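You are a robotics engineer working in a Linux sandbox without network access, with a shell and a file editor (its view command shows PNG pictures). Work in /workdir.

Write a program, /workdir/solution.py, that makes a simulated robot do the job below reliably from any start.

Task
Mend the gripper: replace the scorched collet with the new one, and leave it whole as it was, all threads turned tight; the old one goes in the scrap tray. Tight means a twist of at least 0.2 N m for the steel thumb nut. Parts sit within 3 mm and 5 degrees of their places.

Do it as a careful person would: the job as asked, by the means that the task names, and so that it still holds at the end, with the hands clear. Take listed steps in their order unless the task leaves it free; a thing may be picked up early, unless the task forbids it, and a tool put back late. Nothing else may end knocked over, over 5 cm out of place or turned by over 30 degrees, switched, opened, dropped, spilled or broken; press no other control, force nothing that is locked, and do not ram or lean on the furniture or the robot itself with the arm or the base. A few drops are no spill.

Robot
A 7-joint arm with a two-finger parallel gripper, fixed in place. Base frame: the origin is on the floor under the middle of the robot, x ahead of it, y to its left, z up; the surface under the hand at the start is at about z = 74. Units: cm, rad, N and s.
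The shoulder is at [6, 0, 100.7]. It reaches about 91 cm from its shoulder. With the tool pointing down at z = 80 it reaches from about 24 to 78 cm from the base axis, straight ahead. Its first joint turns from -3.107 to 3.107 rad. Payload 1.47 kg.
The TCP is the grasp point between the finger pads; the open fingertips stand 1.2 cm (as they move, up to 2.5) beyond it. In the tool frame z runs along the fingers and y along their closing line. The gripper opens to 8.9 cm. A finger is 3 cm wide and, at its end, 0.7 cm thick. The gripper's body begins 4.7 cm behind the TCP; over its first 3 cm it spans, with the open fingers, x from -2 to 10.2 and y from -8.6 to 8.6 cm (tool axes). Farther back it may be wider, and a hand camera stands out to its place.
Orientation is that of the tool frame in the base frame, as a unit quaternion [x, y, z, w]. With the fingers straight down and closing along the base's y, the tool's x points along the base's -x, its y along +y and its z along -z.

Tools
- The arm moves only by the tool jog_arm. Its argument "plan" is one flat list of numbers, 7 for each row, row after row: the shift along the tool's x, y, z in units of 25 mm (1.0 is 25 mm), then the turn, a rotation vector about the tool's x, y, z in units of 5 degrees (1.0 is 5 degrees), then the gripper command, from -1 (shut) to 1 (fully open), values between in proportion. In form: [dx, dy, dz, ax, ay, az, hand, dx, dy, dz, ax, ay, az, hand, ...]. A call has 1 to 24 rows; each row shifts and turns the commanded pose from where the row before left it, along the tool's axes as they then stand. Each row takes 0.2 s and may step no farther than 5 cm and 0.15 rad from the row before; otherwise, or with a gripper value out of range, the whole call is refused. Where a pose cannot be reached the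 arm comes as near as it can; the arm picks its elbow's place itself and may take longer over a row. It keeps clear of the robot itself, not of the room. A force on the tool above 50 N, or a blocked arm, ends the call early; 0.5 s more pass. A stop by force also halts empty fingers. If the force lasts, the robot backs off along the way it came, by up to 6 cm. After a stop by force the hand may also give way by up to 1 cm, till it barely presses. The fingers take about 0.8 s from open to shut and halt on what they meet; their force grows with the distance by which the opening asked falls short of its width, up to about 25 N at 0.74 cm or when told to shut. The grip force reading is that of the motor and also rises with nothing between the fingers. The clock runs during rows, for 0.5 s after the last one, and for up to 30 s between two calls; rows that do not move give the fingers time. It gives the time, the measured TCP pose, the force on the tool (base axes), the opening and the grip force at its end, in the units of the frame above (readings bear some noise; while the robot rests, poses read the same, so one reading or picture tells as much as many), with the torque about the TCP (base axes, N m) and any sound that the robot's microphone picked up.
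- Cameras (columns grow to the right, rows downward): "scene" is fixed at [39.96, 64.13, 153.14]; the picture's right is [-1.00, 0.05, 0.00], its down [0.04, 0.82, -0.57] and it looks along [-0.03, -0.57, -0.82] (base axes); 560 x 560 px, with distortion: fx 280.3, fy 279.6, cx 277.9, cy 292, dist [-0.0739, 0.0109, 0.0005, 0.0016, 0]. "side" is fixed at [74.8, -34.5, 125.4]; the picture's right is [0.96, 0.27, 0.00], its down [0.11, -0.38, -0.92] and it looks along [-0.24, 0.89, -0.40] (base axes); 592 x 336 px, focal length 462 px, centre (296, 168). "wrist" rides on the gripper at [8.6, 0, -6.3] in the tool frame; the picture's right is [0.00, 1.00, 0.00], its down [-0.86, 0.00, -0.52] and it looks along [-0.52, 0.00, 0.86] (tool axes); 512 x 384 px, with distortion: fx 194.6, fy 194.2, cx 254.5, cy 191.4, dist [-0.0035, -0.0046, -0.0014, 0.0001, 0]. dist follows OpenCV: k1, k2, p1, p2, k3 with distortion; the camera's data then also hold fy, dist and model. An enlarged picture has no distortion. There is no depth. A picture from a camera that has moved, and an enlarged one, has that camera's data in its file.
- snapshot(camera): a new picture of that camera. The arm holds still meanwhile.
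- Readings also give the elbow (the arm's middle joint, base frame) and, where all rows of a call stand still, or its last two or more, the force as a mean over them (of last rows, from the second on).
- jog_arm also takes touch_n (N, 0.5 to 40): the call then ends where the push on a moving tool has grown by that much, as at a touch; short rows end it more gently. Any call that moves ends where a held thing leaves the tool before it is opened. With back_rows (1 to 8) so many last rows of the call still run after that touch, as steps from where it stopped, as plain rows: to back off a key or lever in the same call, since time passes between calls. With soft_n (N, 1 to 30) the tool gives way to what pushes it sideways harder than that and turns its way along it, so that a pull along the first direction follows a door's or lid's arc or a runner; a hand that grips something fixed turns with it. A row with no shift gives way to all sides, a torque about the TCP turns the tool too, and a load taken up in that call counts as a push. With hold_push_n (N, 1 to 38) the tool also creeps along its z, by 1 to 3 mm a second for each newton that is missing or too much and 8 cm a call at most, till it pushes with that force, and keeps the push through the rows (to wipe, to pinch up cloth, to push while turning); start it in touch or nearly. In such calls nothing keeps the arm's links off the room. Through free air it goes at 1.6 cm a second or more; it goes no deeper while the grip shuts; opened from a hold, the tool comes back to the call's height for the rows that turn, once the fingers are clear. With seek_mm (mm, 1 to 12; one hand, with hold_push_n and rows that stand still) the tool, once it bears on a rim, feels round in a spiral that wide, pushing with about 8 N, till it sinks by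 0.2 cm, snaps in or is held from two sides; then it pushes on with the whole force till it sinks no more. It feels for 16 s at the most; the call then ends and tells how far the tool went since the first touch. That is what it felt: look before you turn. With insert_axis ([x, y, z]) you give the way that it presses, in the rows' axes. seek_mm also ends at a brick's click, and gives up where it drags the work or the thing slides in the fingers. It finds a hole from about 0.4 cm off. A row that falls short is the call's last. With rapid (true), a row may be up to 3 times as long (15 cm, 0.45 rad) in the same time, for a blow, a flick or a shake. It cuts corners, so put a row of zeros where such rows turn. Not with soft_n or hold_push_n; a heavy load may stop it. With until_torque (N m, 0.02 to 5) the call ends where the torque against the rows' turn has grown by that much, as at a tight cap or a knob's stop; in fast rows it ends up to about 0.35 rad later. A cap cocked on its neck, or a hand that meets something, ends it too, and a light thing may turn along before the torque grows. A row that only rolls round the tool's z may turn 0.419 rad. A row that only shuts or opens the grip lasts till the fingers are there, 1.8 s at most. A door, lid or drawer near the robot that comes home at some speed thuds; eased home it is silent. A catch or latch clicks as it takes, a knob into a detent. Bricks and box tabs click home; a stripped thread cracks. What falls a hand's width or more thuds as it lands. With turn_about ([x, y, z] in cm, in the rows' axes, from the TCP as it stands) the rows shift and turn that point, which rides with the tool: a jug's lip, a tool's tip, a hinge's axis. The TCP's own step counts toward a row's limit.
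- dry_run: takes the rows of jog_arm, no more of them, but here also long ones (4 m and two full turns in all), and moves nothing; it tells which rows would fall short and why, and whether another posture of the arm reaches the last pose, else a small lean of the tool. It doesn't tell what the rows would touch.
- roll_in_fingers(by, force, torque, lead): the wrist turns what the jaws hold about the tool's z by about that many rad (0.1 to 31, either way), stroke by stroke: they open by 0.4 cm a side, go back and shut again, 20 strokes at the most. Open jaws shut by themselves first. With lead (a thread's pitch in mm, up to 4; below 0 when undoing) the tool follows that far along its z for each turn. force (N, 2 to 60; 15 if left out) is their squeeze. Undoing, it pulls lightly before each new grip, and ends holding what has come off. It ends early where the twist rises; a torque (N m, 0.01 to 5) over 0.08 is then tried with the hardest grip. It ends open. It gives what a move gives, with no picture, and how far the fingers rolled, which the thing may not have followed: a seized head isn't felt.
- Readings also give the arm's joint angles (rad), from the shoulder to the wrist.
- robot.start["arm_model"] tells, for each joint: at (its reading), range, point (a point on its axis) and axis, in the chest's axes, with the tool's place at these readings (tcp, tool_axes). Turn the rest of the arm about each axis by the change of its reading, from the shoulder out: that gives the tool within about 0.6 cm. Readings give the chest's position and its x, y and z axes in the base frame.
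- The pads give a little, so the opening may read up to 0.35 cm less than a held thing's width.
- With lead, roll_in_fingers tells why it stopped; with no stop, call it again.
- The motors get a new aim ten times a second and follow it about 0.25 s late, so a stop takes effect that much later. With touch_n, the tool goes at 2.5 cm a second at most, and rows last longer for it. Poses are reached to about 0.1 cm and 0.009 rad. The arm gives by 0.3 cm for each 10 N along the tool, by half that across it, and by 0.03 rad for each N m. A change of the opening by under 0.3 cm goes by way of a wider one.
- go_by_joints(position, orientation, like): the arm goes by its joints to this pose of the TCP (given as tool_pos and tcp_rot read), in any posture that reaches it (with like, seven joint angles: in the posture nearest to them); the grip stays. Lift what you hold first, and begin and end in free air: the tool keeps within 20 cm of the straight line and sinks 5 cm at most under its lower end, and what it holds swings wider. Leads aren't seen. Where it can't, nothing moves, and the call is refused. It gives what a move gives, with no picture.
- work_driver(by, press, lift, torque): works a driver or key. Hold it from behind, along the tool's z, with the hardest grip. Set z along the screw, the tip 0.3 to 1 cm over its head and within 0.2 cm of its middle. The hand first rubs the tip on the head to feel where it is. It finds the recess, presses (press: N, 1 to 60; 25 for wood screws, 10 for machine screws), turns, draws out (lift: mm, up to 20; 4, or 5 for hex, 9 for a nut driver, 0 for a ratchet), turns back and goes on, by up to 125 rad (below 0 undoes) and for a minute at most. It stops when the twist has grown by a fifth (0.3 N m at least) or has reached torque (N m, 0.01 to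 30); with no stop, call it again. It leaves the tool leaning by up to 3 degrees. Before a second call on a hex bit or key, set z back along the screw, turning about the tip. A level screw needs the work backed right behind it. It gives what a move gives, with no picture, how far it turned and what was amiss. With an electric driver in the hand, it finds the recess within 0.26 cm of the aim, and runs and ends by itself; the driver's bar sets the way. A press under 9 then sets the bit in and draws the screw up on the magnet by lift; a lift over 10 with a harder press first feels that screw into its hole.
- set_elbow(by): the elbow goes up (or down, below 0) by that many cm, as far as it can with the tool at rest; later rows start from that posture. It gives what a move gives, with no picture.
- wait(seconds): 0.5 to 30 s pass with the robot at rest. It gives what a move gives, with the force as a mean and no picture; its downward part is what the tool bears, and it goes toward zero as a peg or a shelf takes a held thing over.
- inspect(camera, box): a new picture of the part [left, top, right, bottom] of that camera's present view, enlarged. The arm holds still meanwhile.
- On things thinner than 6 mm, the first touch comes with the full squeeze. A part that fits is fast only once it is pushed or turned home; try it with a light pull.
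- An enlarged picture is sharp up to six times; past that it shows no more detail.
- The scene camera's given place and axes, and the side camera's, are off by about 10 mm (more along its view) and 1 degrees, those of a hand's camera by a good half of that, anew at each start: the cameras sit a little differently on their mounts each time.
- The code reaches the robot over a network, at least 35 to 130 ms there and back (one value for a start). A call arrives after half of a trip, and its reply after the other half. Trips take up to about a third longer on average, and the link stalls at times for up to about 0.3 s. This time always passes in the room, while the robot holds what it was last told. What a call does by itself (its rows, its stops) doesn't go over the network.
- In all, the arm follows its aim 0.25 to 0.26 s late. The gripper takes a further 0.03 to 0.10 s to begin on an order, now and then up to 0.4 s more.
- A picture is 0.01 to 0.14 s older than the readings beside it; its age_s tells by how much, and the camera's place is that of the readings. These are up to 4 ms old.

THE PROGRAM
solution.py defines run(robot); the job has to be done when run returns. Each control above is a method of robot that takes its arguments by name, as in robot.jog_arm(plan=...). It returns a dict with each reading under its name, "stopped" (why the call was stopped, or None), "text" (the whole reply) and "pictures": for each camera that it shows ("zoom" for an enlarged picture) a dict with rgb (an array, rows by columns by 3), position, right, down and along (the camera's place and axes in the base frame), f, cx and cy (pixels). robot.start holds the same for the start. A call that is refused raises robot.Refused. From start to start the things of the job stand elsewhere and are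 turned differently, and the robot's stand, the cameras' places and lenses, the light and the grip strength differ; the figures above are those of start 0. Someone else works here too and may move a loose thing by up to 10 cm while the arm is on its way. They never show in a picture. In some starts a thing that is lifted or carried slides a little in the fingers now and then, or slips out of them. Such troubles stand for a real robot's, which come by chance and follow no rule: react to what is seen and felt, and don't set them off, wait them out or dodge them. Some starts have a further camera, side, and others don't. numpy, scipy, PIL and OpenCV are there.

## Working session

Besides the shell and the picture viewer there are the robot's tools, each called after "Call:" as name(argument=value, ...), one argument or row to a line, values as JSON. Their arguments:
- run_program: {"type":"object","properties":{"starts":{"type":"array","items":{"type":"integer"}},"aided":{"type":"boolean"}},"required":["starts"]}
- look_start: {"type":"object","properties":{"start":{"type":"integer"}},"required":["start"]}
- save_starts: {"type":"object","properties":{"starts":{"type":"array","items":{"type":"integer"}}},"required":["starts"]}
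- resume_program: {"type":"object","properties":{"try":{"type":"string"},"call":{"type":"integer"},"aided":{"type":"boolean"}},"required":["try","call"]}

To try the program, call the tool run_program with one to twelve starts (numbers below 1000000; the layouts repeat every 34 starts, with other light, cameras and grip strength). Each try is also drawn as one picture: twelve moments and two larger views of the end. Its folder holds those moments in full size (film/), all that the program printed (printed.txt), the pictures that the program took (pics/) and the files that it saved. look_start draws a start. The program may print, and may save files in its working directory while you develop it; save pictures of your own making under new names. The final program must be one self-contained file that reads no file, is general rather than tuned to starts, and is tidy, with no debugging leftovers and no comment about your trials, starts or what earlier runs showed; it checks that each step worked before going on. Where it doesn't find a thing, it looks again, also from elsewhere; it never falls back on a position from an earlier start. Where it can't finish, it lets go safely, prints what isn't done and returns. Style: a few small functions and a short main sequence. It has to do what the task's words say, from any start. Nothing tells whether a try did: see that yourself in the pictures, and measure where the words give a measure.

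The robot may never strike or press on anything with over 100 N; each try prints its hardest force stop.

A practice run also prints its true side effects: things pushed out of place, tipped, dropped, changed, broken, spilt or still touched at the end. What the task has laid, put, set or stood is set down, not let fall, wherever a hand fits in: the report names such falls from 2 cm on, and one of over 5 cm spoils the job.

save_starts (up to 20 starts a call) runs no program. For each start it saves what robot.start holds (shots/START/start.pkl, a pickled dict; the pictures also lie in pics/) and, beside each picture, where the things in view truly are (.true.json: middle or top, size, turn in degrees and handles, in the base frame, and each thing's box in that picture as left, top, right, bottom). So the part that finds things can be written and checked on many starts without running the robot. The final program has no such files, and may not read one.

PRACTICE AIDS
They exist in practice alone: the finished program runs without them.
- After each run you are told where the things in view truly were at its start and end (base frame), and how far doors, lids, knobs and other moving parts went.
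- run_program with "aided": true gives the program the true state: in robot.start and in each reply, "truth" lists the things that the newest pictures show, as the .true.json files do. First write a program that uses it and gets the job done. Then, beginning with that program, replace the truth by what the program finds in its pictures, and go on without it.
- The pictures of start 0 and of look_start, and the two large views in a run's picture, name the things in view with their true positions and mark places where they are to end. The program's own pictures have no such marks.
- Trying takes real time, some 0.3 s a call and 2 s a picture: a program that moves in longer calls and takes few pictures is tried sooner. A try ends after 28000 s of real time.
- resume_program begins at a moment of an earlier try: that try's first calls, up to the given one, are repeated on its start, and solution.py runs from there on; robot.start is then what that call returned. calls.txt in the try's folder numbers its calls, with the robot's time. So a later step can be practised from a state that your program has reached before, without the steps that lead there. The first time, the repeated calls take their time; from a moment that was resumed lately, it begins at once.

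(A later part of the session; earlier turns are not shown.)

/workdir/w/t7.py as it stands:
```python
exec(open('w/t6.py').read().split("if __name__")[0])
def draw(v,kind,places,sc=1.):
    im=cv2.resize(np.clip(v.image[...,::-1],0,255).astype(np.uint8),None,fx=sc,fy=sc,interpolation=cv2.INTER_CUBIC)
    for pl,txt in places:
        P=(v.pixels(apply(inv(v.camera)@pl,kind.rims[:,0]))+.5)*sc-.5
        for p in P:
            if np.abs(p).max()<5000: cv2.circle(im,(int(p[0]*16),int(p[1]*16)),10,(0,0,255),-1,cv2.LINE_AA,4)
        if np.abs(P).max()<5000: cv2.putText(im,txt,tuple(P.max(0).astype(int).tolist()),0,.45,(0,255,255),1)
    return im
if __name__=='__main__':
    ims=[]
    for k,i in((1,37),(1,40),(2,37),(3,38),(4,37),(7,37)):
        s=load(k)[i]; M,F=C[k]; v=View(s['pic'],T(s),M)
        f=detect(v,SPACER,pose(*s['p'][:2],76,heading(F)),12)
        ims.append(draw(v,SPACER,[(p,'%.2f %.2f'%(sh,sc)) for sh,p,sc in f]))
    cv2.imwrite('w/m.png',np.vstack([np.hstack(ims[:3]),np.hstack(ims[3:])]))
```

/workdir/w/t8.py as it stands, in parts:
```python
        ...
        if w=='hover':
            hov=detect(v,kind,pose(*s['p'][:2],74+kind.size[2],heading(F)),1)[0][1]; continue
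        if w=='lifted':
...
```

```bash
cd /workdir; sed -i 's/heading(F)),1)\[0\]/heading(F)),2.5)[0]/' w/t8.py; python3 w/t8.py
```

```text
steel thumb nut
1 16 lifted  0.4s sh 0.87 sc 0.72 G [0.   0.   0.45] pitch -0.18
1 17 carried 0.4s sh 1.00 sc 0.98 G [0.05 0.   0.4 ] pitch -0.04
1 18 lifted  0.4s sh 0.95 sc 0.79 G [-0.16  0.    0.48] pitch -0.01
1 19 carried 0.4s sh 1.00 sc 0.98 G [-0.11 -0.    0.43] pitch -0.00
1 47 lifted  0.4s sh 0.99 sc 0.97 G [-0.1   0.01 -0.01] pitch -0.10   diff [-0.01 -0.03 -0.03]
1 48 carried 0.4s sh 0.78 sc 0.71 G [-0.25  0.01  0.13] pitch -1.10   diff [-0.16 -0.02  0.11]
1 57 lifted  0.4s sh 0.97 sc 0.98 G [-0.1   0.   -0.13] pitch 0.04   diff [-0.02 -0.01 -0.03]
1 58 carried 0.4s sh 0.86 sc 0.75 G [-0.15  0.   -0.08] pitch 0.09   diff [-0.07 -0.01  0.02]
2 16 lifted  0.4s sh 0.82 sc 0.79 G [-0.09  0.03  0.4 ] pitch -0.26
2 17 carried 0.4s sh 0.97 sc 0.98 G [-0.01  0.04  0.33] pitch 0.21
2 18 lifted  0.4s sh 0.77 sc 0.75 G [0.04 0.04 0.35] pitch 0.16
2 19 carried 0.4s sh 0.97 sc 0.97 G [0.1  0.04 0.29] pitch 0.26
2 47 lifted  0.3s sh 0.94 sc 0.97 G [-0.03  0.04 -0.13] pitch 0.00   diff [ 0.04  0.12 -0.03]
2 48 carried 0.4s sh 0.80 sc 0.77 G [-0.11  0.04 -0.07] pitch -0.42   diff [-0.04  0.12  0.03]
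2 51 lifted  0.3s sh 0.96 sc 0.97 G [0.01 0.03 0.07] pitch 0.08   diff [ 0.04  0.05 -0.06]
2 52 carried 0.4s sh 0.81 sc 0.77 G [-0.11  0.02  0.17] pitch -0.38   diff [-0.08  0.04  0.04]
3 16 lifted  0.5s sh 0.81 sc 0.68 G [-0.07 -0.02  0.34] pitch -0.48
3 19 lifted  0.5s sh 0.93 sc 0.81 G [-0.06 -0.02  0.41] pitch 0.11
3 20 carried 0.4s sh 1.00 sc 0.97 G [-0.01 -0.02  0.36] pitch -0.01
3 49 lifted  0.5s sh 0.97 sc 0.96 G [ 0.03 -0.02 -0.08] pitch 0.01   diff [ 0.01 -0.18 -0.03]
3 50 carried 0.5s sh 0.76 sc 0.68 G [ 0.13 -0.01 -0.17] pitch 1.53   diff [ 0.12 -0.17 -0.12]
3 54 lifted  0.5s sh 0.99 sc 0.96 G [-0.08 -0.03 -0.07] pitch 0.00   diff [-0.04  0.02 -0.04]
3 55 carried 0.5s sh 0.92 sc 0.73 G [-0.17 -0.02  0.  ] pitch -0.17   diff [-0.12  0.03  0.03]
4 16 lifted  0.5s sh 0.86 sc 0.80 G [0.07 0.02 0.43] pitch -0.08
4 17 carried 0.5s sh 1.00 sc 0.98 G [0.12 0.02 0.38] pitch 0.10
4 18 lifted  0.5s sh 0.84 sc 0.71 G [-0.08  0.02  0.22] pitch 0.53
4 19 carried 0.4s sh 1.00 sc 0.97 G [-0.05  0.02  0.19] pitch 0.02
4 47 lifted  0.4s sh 0.97 sc 0.97 G [-0.04  0.02 -0.07] pitch -0.07   diff [-0.01 -0.01 -0.01]
4 48 carried 0.5s sh 0.86 sc 0.77 G [-0.09  0.02 -0.02] pitch -0.16   diff [-0.07 -0.01  0.04]
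4 56 lifted  0.5s sh 0.99 sc 0.98 G [ 0.1   0.01 -0.08] pitch 0.06   diff [ 0.02  0.05 -0.05]
4 57 carried 0.5s sh 0.77 sc 0.69 G [-0.    0.01  0.02] pitch -0.18   diff [-0.09  0.05  0.05]
6 16 lifted  0.4s sh 0.93 sc 0.83 G [0.07 0.   0.43] pitch -0.75
6 17 carried 0.3s sh 0.96 sc 0.86 G [0.05 0.   0.45] pitch -0.73
6 18 lifted  0.3s sh 0.92 sc 0.73 G [-0.11  0.    0.37] pitch -0.30
6 19 carried 0.4s sh 0.91 sc 0.82 G [-0.16  0.    0.42] pitch -0.75
6 47 lifted  0.4s sh 0.89 sc 0.83 G [ 0.01 -0.01 -0.1 ] pitch -0.27   diff [-0.04 -0.24  0.01]
6 48 carried 0.4s sh 0.86 sc 0.74 G [ 0.14 -0.02 -0.21] pitch 0.81   diff [ 0.09 -0.25 -0.1 ]
6 56 lifted  0.4s sh 0.93 sc 0.85 G [-0.1   0.   -0.05] pitch -0.56   diff [-0.1  -0.1   0.07]
6 57 carried 0.4s sh 0.84 sc 0.78 G [-0.01  0.   -0.13] pitch 0.10   diff [-0.01 -0.1  -0.01]
7 16 lifted  0.3s sh 0.81 sc 0.69 G [-0.11  0.    0.35] pitch 0.45
7 17 carried 0.3s sh 1.00 sc 0.98 G [-0.07  0.    0.31] pitch 0.13
7 18 lifted  0.3s sh 0.78 sc 0.74 G [0.07 0.   0.26] pitch 0.18
7 19 carried 0.3s sh 1.00 sc 0.97 G [0.11 0.   0.23] pitch 0.08
7 47 lifted  0.3s sh 0.99 sc 0.98 G [ 0.02 -0.01 -0.09] pitch 0.05   diff [ 0.03  0.01 -0.03]
7 48 carried 0.4s sh 0.75 sc 0.67 G [ 0.03 -0.01 -0.11] pitch 0.75   diff [ 0.05  0.01 -0.04]
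7 56 lifted  0.4s sh 1.00 sc 0.98 G [-0.02  0.   -0.01] pitch 0.10   diff [-0.03 -0.12 -0.04]
7 57 carried 0.3s sh 0.67 sc 0.69 G [-0.07  0.    0.05] pitch 0.06   diff [-0.08 -0.12  0.02]
black stripper plate
1 20 lifted  1.5s sh 0.85 sc 0.88 G [-0.08 -0.02  0.07] pitch -0.10
1 21 carried 1.8s sh 0.85 sc 0.92 G [-0.1  -0.01  0.08] pitch -0.05
1 44 lifted  1.3s sh 0.85 sc 0.92 G [-0.01 -0.01  0.01] pitch 0.05   diff [-0.07  0.02  0.06]
1 45 carried 1.3s sh 0.86 sc 0.87 G [-0.01 -0.01  0.01] pitch 0.03   diff [-0.08  0.02  0.06]
2 20 lifted  1.4s sh 0.82 sc 0.87 G [-0.13  0.03  0.04] pitch 0.10
2 21 carried 1.4s sh 0.78 sc 0.91 G [-0.14  0.02  0.06] pitch 0.12
2 44 lifted  1.3s sh 0.76 sc 0.88 G [-0.02  0.01  0.18] pitch -0.06   diff [-0.04 -0.04  0.04]
2 45 carried 1.3s sh 0.78 sc 0.84 G [0.01 0.03 0.15] pitch -0.14   diff [ 0.   -0.03  0.01]
3 21 lifted  1.2s sh 0.80 sc 0.88 G [-0.1  -0.04  0.02] pitch -0.40
3 22 carried 1.2s sh 0.79 sc 0.89 G [-0.11 -0.04  0.01] pitch -0.22
3 45 lifted  1.8s sh 0.78 sc 0.91 G [-0.01 -0.03  0.06] pitch -0.17   diff [-0.01 -0.06  0.01]
3 46 carried 1.8s sh 0.80 sc 0.87 G [-0.01 -0.04  0.06] pitch -0.25   diff [-0.01 -0.07  0.  ]
4 20 lifted  1.3s sh 0.82 sc 0.82 G [-0.1   0.01  0.1 ] pitch -0.17
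4 21 carried 1.4s sh 0.79 sc 0.86 G [-0.09 -0.    0.1 ] pitch -0.13
4 44 lifted  1.3s sh 0.78 sc 0.85 G [-0.04  0.    0.17] pitch -0.26   diff [-0.08  0.08  0.09]
4 45 carried 1.3s sh 0.79 sc 0.81 G [-0.04  0.01  0.17] pitch -0.32   diff [-0.09  0.09  0.08]
6 20 lifted  1.3s sh 0.78 sc 0.78 G [-0.   -0.01  0.11] pitch -0.11
6 21 carried 1.2s sh 0.78 sc 0.83 G [-0.   -0.01  0.11] pitch -0.06
6 44 lifted  1.3s sh 0.78 sc 0.86 G [-0.16 -0.01  0.22] pitch -0.01   diff [-0.09 -0.07  0.05]
6 45 carried 1.3s sh 0.79 sc 0.84 G [-0.15 -0.01  0.22] pitch -0.04   diff [-0.07 -0.07  0.04]
7 20 lifted  1.3s sh 0.83 sc 0.87 G [-0.03 -0.    0.17] pitch -0.13
7 21 carried 1.4s sh 0.77 sc 0.87 G [-0.06 -0.02  0.18] pitch -0.12
7 44 lifted  1.3s sh 0.79 sc 0.89 G [ 0.03 -0.03  0.02] pitch -0.35   diff [0.01 0.11 0.  ]
7 45 carried 1.2s sh 0.79 sc 0.90 G [ 0.03 -0.01  0.05] pitch -0.12   diff [0.01 0.14 0.03]
white spacer
1 22 lifted  0.3s sh 0.93 sc 0.95 G [-0.25  0.01  0.23] pitch -0.75
1 23 carried 0.3s sh 0.92 sc 0.91 G [-0.2   0.01  0.19] pitch 0.06
1 24 lifted  0.3s sh 0.90 sc 0.95 G [-0.27  0.    0.19] pitch -0.10
1 25 carried 0.3s sh 0.90 sc 0.94 G [-0.27  0.    0.2 ] pitch 0.20
1 38 lifted  0.2s sh 0.94 sc 0.93 G [-0.18  0.01  0.08] pitch 0.25   diff [-0.17  0.07  0.1 ]
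1 39 carried 0.3s sh 0.94 sc 0.96 G [-0.21  0.01  0.1 ] pitch -0.47   diff [-0.2   0.07  0.12]
1 41 lifted  0.3s sh 0.90 sc 0.91 G [-0.12  0.01  0.09] pitch 0.37   diff [-0.18 -0.12  0.11]
1 42 carried 0.3s sh 0.93 sc 0.93 G [-0.12  0.01  0.09] pitch 0.05   diff [-0.18 -0.12  0.11]
2 22 lifted  0.3s sh 0.92 sc 0.92 G [-0.17  0.02 -0.13] pitch -0.19
2 23 carried 0.3s sh 0.92 sc 0.91 G [-0.16  0.03 -0.14] pitch 0.12
2 24 lifted  0.3s sh 0.94 sc 0.90 G [-0.27  0.02  0.15] pitch -0.87
2 25 carried 0.3s sh 0.93 sc 0.92 G [-0.24  0.03  0.13] pitch -0.21
2 38 lifted  0.2s sh 0.90 sc 0.93 G [-0.15  0.03  0.13] pitch 0.43   diff [-0.13 -0.08  0.06]
2 39 carried 0.3s sh 0.92 sc 0.94 G [-0.14  0.03  0.12] pitch 0.34   diff [-0.12 -0.08  0.05]
2 41 lifted  0.2s sh 0.91 sc 0.93 G [-0.17  0.03  0.03] pitch 0.48   diff [-0.09  0.07  0.04]
2 42 carried 0.3s sh 0.94 sc 0.89 G [-0.18  0.03  0.03] pitch 0.49   diff [-0.1   0.07  0.04]
3 23 lifted  0.2s sh 0.91 sc 0.89 G [-0.2  -0.03  0.09] pitch -0.33
3 24 carried 0.2s sh 0.89 sc 0.89 G [-0.2  -0.03  0.09] pitch -0.35
3 25 lifted  0.3s sh 0.87 sc 0.85 G [-0.06 -0.02  0.04] pitch -0.54
3 26 carried 0.3s sh 0.88 sc 0.89 G [-0.08 -0.02  0.06] pitch -0.30
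3 39 lifted  0.4s sh 0.91 sc 0.89 G [-0.17 -0.02  0.1 ] pitch -0.17   diff [-0.13 -0.03  0.08]
3 40 carried 0.3s sh 0.93 sc 0.86 G [-0.11 -0.02  0.05] pitch 0.28   diff [-0.07 -0.03  0.03]
4 22 lifted  0.3s sh 0.91 sc 0.89 G [-0.14  0.02  0.12] pitch -0.10
4 23 carried 0.3s sh 0.92 sc 0.91 G [-0.11  0.01  0.1 ] pitch 0.43
4 24 lifted  0.3s sh 0.89 sc 0.92 G [-0.12  0.03  0.05] pitch -0.34
4 25 carried 0.3s sh 0.92 sc 0.93 G [-0.12  0.03  0.05] pitch 0.13
4 38 lifted  0.3s sh 0.89 sc 0.93 G [-0.23  0.02  0.05] pitch 0.29   diff [-0.14  0.06  0.08]
4 39 carried 0.3s sh 0.90 sc 0.88 G [-0.22  0.02  0.03] pitch 0.09   diff [-0.12  0.06  0.06]
4 41 lifted  0.3s sh 0.93 sc 0.91 G [-0.1   0.02  0.17] pitch 0.55   diff [-0.1   0.16  0.04]
4 42 carried 0.3s sh 0.89 sc 0.90 G [-0.14  0.02  0.2 ] pitch -0.05   diff [-0.14  0.15  0.07]
6 22 lifted  0.2s sh 0.86 sc 0.68 G [-0.04 -0.02  0.16] pitch -0.15
6 23 carried 0.3s sh 0.90 sc 0.70 G [-0.07 -0.01  0.18] pitch -0.05
6 24 lifted  0.3s sh 0.88 sc 0.77 G [-0.04 -0.02 -0.01] pitch -0.26
6 25 carried 0.3s sh 0.86 sc 0.78 G [-0.04 -0.02 -0.  ] pitch 0.28
6 38 lifted  0.3s sh 0.93 sc 0.80 G [-0.37 -0.    0.07] pitch 0.10   diff [-0.16  0.01  0.09]
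6 39 carried 0.3s sh 0.86 sc 0.67 G [-0.31 -0.    0.02] pitch 0.13   diff [-0.1   0.01  0.05]
6 41 lifted  0.3s sh 0.85 sc 0.79 G [-0.22 -0.    0.08] pitch 0.32   diff [-0.18 -0.1   0.1 ]
6 42 carried 0.3s sh 0.87 sc 0.78 G [-0.22 -0.01  0.08] pitch -0.01   diff [-0.18 -0.1   0.1 ]
7 22 lifted  0.2s sh 0.87 sc 0.92 G [-0.1  0.  -0. ] pitch -0.01
7 23 carried 0.2s sh 0.86 sc 0.95 G [-0.15  0.    0.05] pitch -0.16
7 24 lifted  0.2s sh 0.91 sc 0.94 G [-0.22 -0.01  0.12] pitch -0.37
7 25 carried 0.2s sh 0.90 sc 0.95 G [-0.25 -0.    0.15] pitch -0.16
7 38 lifted  0.2s sh 0.86 sc 0.93 G [-0.05 -0.01  0.21] pitch -0.14   diff [-0.12  0.1   0.1 ]
7 39 carried 0.2s sh 0.89 sc 0.91 G [-0.02 -0.01  0.18] pitch -0.07   diff [-0.1   0.1   0.07]
7 41 lifted  0.2s sh 0.86 sc 0.93 G [-0.3   0.   -0.03] pitch -0.05   diff [-0.09 -0.02  0.05]
7 42 carried 0.2s sh 0.90 sc 0.94 G [-0.35  0.    0.  ] pitch -0.80   diff [-0.13 -0.02  0.08]
silver keeper plate
1 26 lifted  1.6s sh 0.90 sc 0.92 G [-0.03 -0.02  0.06] pitch -0.21
1 27 carried 1.3s sh 0.95 sc 0.91 G [-0.05 -0.01  0.08] pitch -0.52
2 26 lifted  1.3s sh 0.88 sc 0.90 G [-0.11  0.02  0.07] pitch -0.13
2 27 carried 1.3s sh 0.86 sc 0.85 G [-0.13  0.01  0.08] pitch -0.12
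2 35 lifted  1.5s sh 0.84 sc 0.87 G [-0.17  0.01  0.23] pitch 0.04   diff [-0.06  0.24  0.05]
2 36 carried 1.2s sh 0.85 sc 0.90 G [-0.17  0.03  0.21] pitch 0.07   diff [-0.05  0.25  0.03]
3 27 lifted  1.3s sh 0.89 sc 0.85 G [ 0.01 -0.04 -0.01] pitch -0.35
3 28 carried 1.7s sh 0.85 sc 0.85 G [ 0.03 -0.03 -0.02] pitch -0.17
3 36 lifted  1.8s sh 0.87 sc 0.83 G [-0.06 -0.03  0.06] pitch -0.23   diff [ 0.04  0.01 -0.  ]
3 37 carried 1.7s sh 0.88 sc 0.84 G [-0.09 -0.04  0.07] pitch -0.37   diff [0.01 0.   0.01]
4 26 lifted  1.7s sh 0.85 sc 0.86 G [-0.06  0.01  0.11] pitch -0.26
4 27 carried 1.3s sh 0.85 sc 0.81 G [-0.05  0.    0.11] pitch -0.26
4 35 lifted  1.4s sh 0.81 sc 0.85 G [-0.09  0.    0.06] pitch -0.20   diff [-0.02  0.11  0.05]
4 36 carried 1.4s sh 0.86 sc 0.91 G [-0.08  0.01  0.05] pitch -0.05   diff [-0.01  0.11  0.04]
6 26 lifted  1.3s sh 0.79 sc 0.78 G [-0.21 -0.01  0.16] pitch -0.02
6 27 carried 1.3s sh 0.82 sc 0.74 G [-0.17 -0.01  0.14] pitch -0.14
6 35 lifted  1.3s sh 0.85 sc 0.73 G [-0.01 -0.02  0.03] pitch -0.41   diff [-0.05 -0.05  0.03]
6 36 carried 1.3s sh 0.79 sc 0.75 G [ 0.01 -0.02  0.03] pitch -0.34   diff [-0.03 -0.05  0.03]
7 26 lifted  1.3s sh 0.89 sc 0.94 G [-0.05 -0.01  0.23] pitch -0.34
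7 27 carried 1.4s sh 0.91 sc 0.93 G [-0.05 -0.02  0.23] pitch -0.59
7 35 lifted  1.3s sh 0.94 sc 0.92 G [-0.09 -0.02  0.09] pitch -0.65   diff [0.04 0.14 0.04]
7 36 carried 1.5s sh 0.88 sc 0.93 G [-0.09 -0.    0.08] pitch -0.31   diff [0.03 0.16 0.02]
scorched collet
1 28 lifted  0.4s sh 0.97 sc 0.95 G [-0.14  0.01 -0.  ] pitch -0.13
1 29 carried 0.4s sh 0.99 sc 0.96 G [-0.13  0.01 -0.01] pitch 0.24
2 28 lifted  0.3s sh 0.96 sc 0.94 G [-0.1   0.06  0.01] pitch -0.19
2 29 carried 0.3s sh 0.94 sc 0.96 G [-0.12  0.05  0.  ] pitch 0.67
3 29 lifted  0.4s sh 1.00 sc 0.94 G [ 0.07 -0.03  0.01] pitch -0.12
3 30 carried 0.4s sh 1.00 sc 0.94 G [ 0.07 -0.03  0.02] pitch -0.10
4 28 lifted  0.3s sh 0.99 sc 0.95 G [-0.07  0.01 -0.03] pitch 0.13
4 29 carried 0.3s sh 0.96 sc 0.95 G [-0.07  0.01 -0.03] pitch 0.33
6 28 lifted  0.4s sh 0.93 sc 0.90 G [ 0.21 -0.    0.01] pitch -0.18
6 29 carried 0.4s sh 0.75 sc 0.91 G [ 0.21 -0.    0.02] pitch 0.16
7 28 lifted  0.3s sh 1.00 sc 0.96 G [-0.02 -0.01 -0.11] pitch -0.52
7 29 carried 0.3s sh 1.00 sc 0.96 G [-0.02 -0.01 -0.11] pitch -0.19
new collet
1 32 lifted  0.4s sh 0.97 sc 0.92 G [ 0.06 -0.   -0.02] pitch 0.04   diff [-0.05 -0.03  0.01]
1 33 carried 0.3s sh 0.99 sc 0.96 G [ 0.05 -0.   -0.02] pitch -0.22   diff [-0.05 -0.03  0.01]
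2 32 lifted  0.3s sh 1.00 sc 0.97 G [-0.09  0.03 -0.03] pitch 0.19   diff [-0.03 -0.1   0.01]
2 33 carried 0.4s sh 1.00 sc 0.96 G [-0.09  0.03 -0.03] pitch 0.11   diff [-0.03 -0.1   0.01]
3 14 lifted  0.5s sh 1.00 sc 0.93 G [-0.17 -0.03  0.11] pitch -0.34   diff [-0.01 -0.04 -0.01]
3 15 carried 0.6s sh 1.00 sc 0.95 G [-0.17 -0.03  0.11] pitch -0.21   diff [-0.   -0.04 -0.01]
3 33 lifted  0.4s sh 1.00 sc 0.93 G [ 0.03 -0.02  0.06] pitch -0.18   diff [-0.03 -0.06  0.  ]
3 34 carried 0.4s sh 1.00 sc 0.93 G [ 0.04 -0.02  0.06] pitch 0.01   diff [-0.03 -0.06  0.  ]
4 14 lifted  0.4s sh 0.99 sc 0.96 G [0.04 0.03 0.08] pitch -0.26   diff [-0.04 -0.03 -0.02]
4 15 carried 0.5s sh 0.96 sc 0.96 G [0.04 0.03 0.08] pitch -0.23   diff [-0.05 -0.03 -0.01]
4 32 lifted  0.5s sh 1.00 sc 0.95 G [-0.01  0.01 -0.03] pitch 0.23   diff [-0.06 -0.07  0.  ]
4 33 carried 0.4s sh 0.99 sc 0.95 G [-0.01  0.01 -0.03] pitch 0.15   diff [-0.07 -0.07  0.  ]
7 14 lifted  0.4s sh 1.00 sc 0.96 G [ 0.08 -0.    0.03] pitch -0.14   diff [-0.02 -0.07 -0.01]
7 15 carried 0.3s sh 1.00 sc 0.97 G [ 0.07 -0.    0.04] pitch 0.07   diff [-0.03 -0.07  0.01]
7 32 lifted  0.3s sh 0.99 sc 0.96 G [-0.02 -0.01 -0.02] pitch 0.12   diff [ 0.   -0.09  0.01]
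7 33 carried 0.3s sh 1.00 sc 0.98 G [-0.02 -0.01 -0.03] pitch -0.11   diff [ 0.01 -0.08 -0.  ]
```

```bash
cd /workdir; head -c 1800 runs/010_start2/calls.txt; echo; grep -rh -i "out of reach\|joints allow" runs/*/printed.txt runs/*/log.txt | cut -c1-400 | sort | uniq | head -8; grep -h "EVENT lost" -A16 runs/010_start3/log.txt | head -24; grep -h "stopped" runs/010_start*/log.txt | sed -e "s/.*'stopped': //" -e 's/row [0-9]*/row N/' | cut -c1-220 | sort | uniq -c | sort -rn | head; grep -n -B3 -A6 "BLOCKED\|PUT silver" runs/010_start3/log.txt | cut -c1-220 | tail -22; grep -h OFF runs/010*/log.txt | sort | uniq -c
```

```text
1 2.8 s jog_arm
2 5.4 s go_by_joints
3 6.2 s jog_arm
4 7.6 s jog_arm
5 7.7 s inspect
6 10.1 s jog_arm
7 10.2 s inspect
8 12.2 s jog_arm
9 12.3 s inspect
10 15.4 s jog_arm
11 15.6 s inspect
12 18.4 s jog_arm
13 18.5 s inspect
14 21.1 s jog_arm
15 21.1 s inspect
16 24.3 s jog_arm
17 24.4 s inspect
18 26.6 s jog_arm
19 26.7 s inspect
20 32.2 s jog_arm
21 34.6 s jog_arm
22 34.7 s inspect
23 37.5 s jog_arm
24 37.6 s inspect
25 40.1 s jog_arm
26 40.2 s inspect
27 43.2 s jog_arm
28 43.4 s inspect
29 45.4 s jog_arm
30 45.5 s inspect
31 51.0 s jog_arm
32 51.1 s inspect
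33 53.0 s jog_arm
34 54.6 s jog_arm
35 57.6 s jog_arm
36 59.0 s jog_arm
37 60.9 s jog_arm
38 61.0 s inspect
39 63.9 s jog_arm
40 64.0 s inspect
41 65.6 s jog_arm
42 67.9 s jog_arm
43 69.7 s jog_arm
44 71.1 s jog_arm
45 72.5 s jog_arm
46 73.3 s jog_arm
47 78.3 s jog_arm
48 79.5 s jog_arm
49 80.7 s jog_arm
50 82.1 s jog_arm
51 85.3 s jog_arm
52 86.9 s jog_arm
53 90.3 s jog_arm
54 91.7 s jog_arm
55 94.9 s jog_arm
56 96.1 s jog_arm
57 99.3 s jog_arm
58 100.7 s jog_arm
59 103.9 s jog_arm
60 105.1 s jog_arm
61 108.3 s jog_arm
62 109.7 s jog_arm
63 112.9 s jog_arm
64 114.1 s jog_arm
65 117.3 s jog_arm
66 118.7 s jog_arm
67 121.9 s jog_arm
68 123.5 s jog_arm
69 126.7 s jog_arm
70 128.1 s jog_arm
71 131.3 s jog_arm
72 132.9 s jog_arm
73 136.1 s jog_arm
74 137.5 s jog_arm
75 140.7 s jog_arm
76 142.3 s jog_arm
77 145.5 s jog_arm
78 146.9 s jog_arm
79 150.1 s jog_arm
80 152.3 s jog_arm
81 153.4 s jog_arm
82 153.6 s inspect
83 159.0 s jog_arm
84 161.8 s jog_arm
85 161.9 s inspect
86 167.3 s jog_arm
87 169.1 s jog_arm
88 170.4 s jog_arm
89 171.6 s jog_arm
90 173.2 s jog_arm
91 176.6 s jog_arm
92 178.1 s jog_arm
93 179.3 s jog_arm
94 180.7 s jog_arm
95 183.9 s jog_arm
96 185.6 s jog_arm
97 188.8 s jog_arm
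98 190.2 s jog_arm
99 1
   err [ 1.01 -1.66  1.35] 375.0 [78.45, 17.75, 89.35] yaw -20.1 tilt 8.8 -2.9 F [0.5, 0.7, -0.7] Tz 0.01 w 8.88 0.1 q 0.368 0.695 {'out of reach, approached as far as the arm can': 'row 9 (row 9: the arm is stretched; short by 0.5 cm and 0.105 rad)'}
   err [-3.14  2.17 10.84] 379.1 [78.46, 17.27, 88.62] yaw -22.1 tilt 8.1 -3.0 F [0.8, -0.4, -0.2] Tz -0.02 w 4.22 0.1 q 0.105 0.681 {'out of reach, approached as far as the arm can': 'row 1 (row 1: the arm is stretched; short by 2.6 cm and 0.087 rad)'}
   err [-3.15  2.57 -0.18] 375.8 [78.45, 17.67, 89.32] yaw -20.6 tilt 8.8 -3.2 F [-0.9, -0.3, -1.2] Tz 0.0 w 8.88 0.1 q 0.293 0.698 {'out of reach, approached as far as the arm can': 'row 1 (row 1: the arm is stretched; short by 1.0 cm and 0.105 rad)'}
   err [-3.24  2.34  9.23] 378.1 [78.36, 17.44, 89.01] yaw -21.7 tilt 8.3 -2.9 F [0.0, -0.2, 0.1] Tz -0.01 w 4.22 0.2 q 0.119 0.677 {'out of reach, approached as far as the arm can': 'row 1 (row 1: the arm is stretched; short by 2.3 cm and 0.105 rad)'}
   err [-4.67 -1.28  0.32] 19.8 [63.08, 33.15, 94.36] yaw -91.3 tilt -0.3 -15.2 F [0.3, -0.6, -1.1] Tz 0.02 w 8.87 0.0 q -0.295 2.119 {'out of reach, approached as far as the arm can': 'row 5 (row 5: the arm is stretched; short by 0.9 cm and 0.087 rad)'}
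 {'stopped': None, 't': 14.9, 'tool_pos': [63.93, 36.42, 98.6], 'tcp_rot': [0.989, 0.15, 0.001, -0.001], 'contact_force': [0.2, 0.3, -0.5], 'torque': [-0.03, 0.01, 0.0], 'gripper_width': 8.87, 'grasp_force': 0.1, 'joint angles': [0.541, 1.089, 0.127, 0.307, -0.113, 1.745, 0.279], 'elbow': [29.97, 15.16, 109.65], 'out of reach, approached as far as the arm can': 'row 10 (row 10: the arm is stretche
 {'stopped': None, 't': 18.2, 'tool_pos': [63.92, 39.77, 96.1], 'tcp_rot': [0.708, 0.295, 0.593, -0.246], 'contact_force': [-0.2, -0.3, 0.2], 'torque': [-0.02, -0.01, 0.0], 'gripper_width': 8.87, 'grasp_force': 0.1, 'joint angles': [0.124, 0.747, 0.456, 1.986, -0.325, -0.866, -0.152], 'elbow': [29.21, 5.15, 119.22], "joints allow a turn about the tool's z of": [5.411, -5.236]}
 {'stopped': None, 't': 23.2, 'tool_pos': [63.96, 28.77, 99.92], 'tcp_rot': [0.924, -0.383, 0.0, -0.001], 'contact_force': [0.3, 0.8, -0.1], 'torque': [-0.01, -0.02, 0.0], 'gripper_width': 8.87, 'grasp_force': 0.1, 'joint angles': [0.942, 0.857, -0.998, 0.979, 0.691, 1.595, 0.955], 'elbow': [23.69, 16.95, 117.77], "joints allow a turn about the tool's z of": [2.094, -4.189]}
EVENT lost steel thumb nut carried t: 165.8
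tool_pos: [39.43, -11.01, 89.15]
tcp_rot: [0.708, -0.706, 0.002, 0.0]
contact_force: [-0.3, 0.9, 0.6]
mean force: [-0.35, 0.45, 0.28]
torque: [0.0, 0.02, -0.01]
gripper_width: 0.0
grasp_force: 19.3
joint angles: [-0.787, -0.328, 0.464, 2.573, 0.188, 0.869, 1.101]
elbow: [3.87, 5.35, 129.91]
joints allow a turn about the tool's z of: [2.618, -4.363]
chest position: [0.01, -0.01, 100.7]
chest axes: [[1.0, 0.0, 0.0], [0.0, 1.0, 0.0], [0.0, 0.0, 1.0]]
heard: thud
stopped in row 10: the held thing left the tool; the commanded pose is now the measured one
   err [ 0.03 -0.01  0.01] 170.0 [39.46, -11.02, 89.01] yaw -89.8 tilt 0.2 -0.2 F [-0.09, -0.35, -0.24] Tz 0.02 w 8.89 0.0 q 0.464 1.101 
LOSTAT [ 39.46 -11.02  89.01] [{'name': 'steel thumb nut', 'centre': [41.0, -11.5, 74.7], 'size': [2.7, 2.7, 1.5], 'yaw': -117.0, 'tilt': 0, 'foot_top_z': [74.0, 75.5]}, {'name': 'steel thumb nut', 'centre': [60.5, -33.8, 84.5], 'size': [2.7, 2.7, 1.5], 'yaw': -90.0, 'tilt': 0, 'foot_top_z': [83.8, 85.3]}]
--
EVENT lost white spacer lifted t: 510.3
tool_pos: [39.59, -24.98, 88.99]
tcp_rot: [0.707, -0.707, 0.0, 0.0]
contact_force: [0.3, -0.2, 0.2]
torque: [0.05, 0.01, -0.04]
gripper_width: 0.04
     34 "stopped in row N: the force on the tool changed by as much as was asked; the commanded pose now lies on the row's line, as far along as the tool got", 'stopped in row 4': "the force on the tool changed by as much as was
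     29 "stopped in row N: the force on the tool changed by as much as was asked; the commanded pose now lies on the row's line, as far along as the tool got", 'stopped in row 7': "the force on the tool changed by as much as was
     25 "stopped in row N: the force on the tool changed by as much as was asked; the commanded pose now lies on the row's line, as far along as the tool got", 'stopped in row 6': "the force on the tool changed by as much as was
     15 'stopped in row N: the torque grew by the amount asked; the commanded pose is now the measured one', 'stopped in row 2': 'the torque grew by the amount asked; the commanded pose is now the measured one'}
     15 "stopped in row N: the force on the tool changed by as much as was asked; the commanded pose now lies on the row's line, as far along as the tool got", 'stopped in row 3': "the force on the tool changed by as much as was
     14 'stopped in row N: the torque grew by the amount asked; the commanded pose is now the measured one', 'stopped in row 3': 'the torque grew by the amount asked; the commanded pose is now the measured one'}
      9 "stopped in row N: the force on the tool changed by as much as was asked; the commanded pose now lies on the row's line, as far along as the tool got", 'stopped in row 5': "the force on the tool changed by as much as was
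      4 'stopped in row N: the torque grew by the amount asked; the commanded pose is now the measured one', 'stopped in row 10': 'the torque grew by the amount asked; the commanded pose is now the measured one'}
      4 "stopped in row N: the force on the tool changed by as much as was asked; the commanded pose now lies on the row's line, as far along as the tool got", 'stopped in row 2': "the force on the tool changed by as much as was
      3 'stopped in row N: the torque grew by the amount asked; the commanded pose is now the measured one', 'stopped in row 4': 'the torque grew by the amount asked; the commanded pose is now the measured one'}
194-   err [-0.02  0.11 -0.  ] 368.5 [48.5, -37.94, 76.73] yaw -89.9 tilt -0.2 -0.0 F [-0.3, -0.3, -1.2] Tz 0.02 w 4.78 23.9 q 0.595 1.18 
195-   err [0.09 0.   0.34] 370.5 [48.61, -38.05, 76.37] yaw -89.8 tilt -0.1 -0.1 F [0.0, -0.1, -0.3] Tz 0.05 w 4.78 24.1 q 0.588 1.18 {'stopped': "stopped in row 7: the force on the tool changed by as much as was asked;
196-   err [ 0.12 -0.08  0.36] 371.9 [48.64, -38.13, 76.39] yaw -89.8 tilt -0.2 -0.1 F [-0.4, 0.2, 0.6] Tz 0.0 w 4.78 23.8 q 0.586 1.18 {'stopped': "stopped in row 4: the force on the tool changed by as much as was asked
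197:PUT silver keeper plate [ 0.12 -0.08  0.06]
198-  jaws err [ 0.    0.   -0.01] 373.3 [48.64, -38.13, 76.38] yaw -90.0 tilt -0.2 -0.1 F [0.05, 0.02, 0.16] Tz -0.01 w 6.43 0.1 q 0.586 1.18 
199-   err [-0.12  0.18 -0.02] 374.9 [48.52, -37.95, 88.98] yaw -90.0 tilt -0.2 -0.1 F [-0.3, -0.5, 0.4] Tz 0.04 w 6.43 0.0 q 0.709 1.086 
200-   err [-0.09  0.12 -0.21] 377.0 [60.41, -23.08, 88.79] yaw -90.2 tilt 0.2 -0.1 F [0.17, 0.09, -0.15] Tz 0.02 w 6.43 0.0 q 0.721 1.435 
201-  jaws err [-0.04  0.04 -0.13] 378.2 [60.43, -23.12, 88.81] yaw -90.2 tilt 0.2 -0.1 F [-0.04, -0.23, 0.21] Tz -0.02 w 4.24 0.1 q 0.719 1.435 
202-   err [ 0.13  0.04 -0.04] 379.6 [60.63, -23.16, 85.54] yaw -90.2 tilt 0.2 -0.1 F [-0.02, -0.2, -0.09] Tz 0.01 w 4.24 0.0 q 0.684 1.452 
203-   err [0.12 0.12 0.02] 381.4 [60.62, -23.08, 83.6] yaw -90.2 tilt 0.2 -0.1 F [0.27, -0.13, 0.04] Tz 0.03 w 4.24 0.0 q 0.689 1.475 
--
246-   err [ 0.06 -0.11  0.01] 457.6 [60.58, -25.12, 86.95] yaw -90.1 tilt -0.2 0.0 F [-3.3, -0.3, -1.1] Tz 0.05 w 4.79 23.2 q 0.527 1.344 
247-   err [ 0.04 -0.09  2.88] 459.2 [60.56, -25.13, 85.93] yaw -90.1 tilt 0.2 -0.0 F [-0.6, 0.7, 0.3] Tz -0.04 w 4.79 24.1 q 0.545 1.358 {'stopped': "stopped in row 2: the force on the tool changed by as much as was ask
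248-   err [ 0.04 -0.06  2.79] 460.5 [60.57, -25.12, 85.86] yaw -90.1 tilt -0.2 0.0 F [-0.3, 0.2, -1.1] Tz -0.04 w 4.79 23.6 q 0.541 1.358 {'stopped': "stopped in row 3: the force on the tool changed by as much as was as
249:PUT silver keeper plate [ 0.05 -0.08  3.21]
250-  jaws err [ 0.05 -0.05  0.07] 461.7 [60.62, -25.17, 85.93] yaw -90.1 tilt -0.2 0.0 F [-0.12, 0.01, -0.32] Tz -0.02 w 6.42 0.0 q 0.541 1.356 
251-   err [ 0.01 -0.    0.04] 462.7 [60.59, -25.14, 89.04] yaw -90.1 tilt -0.2 0.0 F [-0.5, -0.1, 0.9] Tz 0.02 w 6.42 0.0 q 0.548 1.339 
252-   err [-0.11  0.07 -0.13] 464.9 [39.39, -17.93, 88.87] yaw -90.1 tilt -0.2 0.0 F [-0.68, -0.01, -0.15] Tz 0.04 w 6.42 0.1 q 0.609 0.942 
253-   err [0.01 0.05 0.01] 466.8 [39.51, -17.95, 85.01] yaw -90.1 tilt -0.2 0.0 F [0.42, -0.32, -0.14] Tz 0.03 w 8.85 0.0 q 0.632 0.993 
254-  jaws err [0.01 0.04 0.01] 468.6 [39.51, -17.95, 85.01] yaw -90.1 tilt -0.2 0.0 F [0.25, -0.15, 0.01] Tz 0.0 w 3.23 0.1 q 0.632 0.993 
255-   err [-0.05  0.02  0.12] 470.2 [39.55, -18.08, 78.92] yaw -90.1 tilt -0.2 0.0 F [0.06, -0.35, -0.08] Tz 0.0 w 3.23 0.1 q 0.621 1.143 
     12 OFF 7
```

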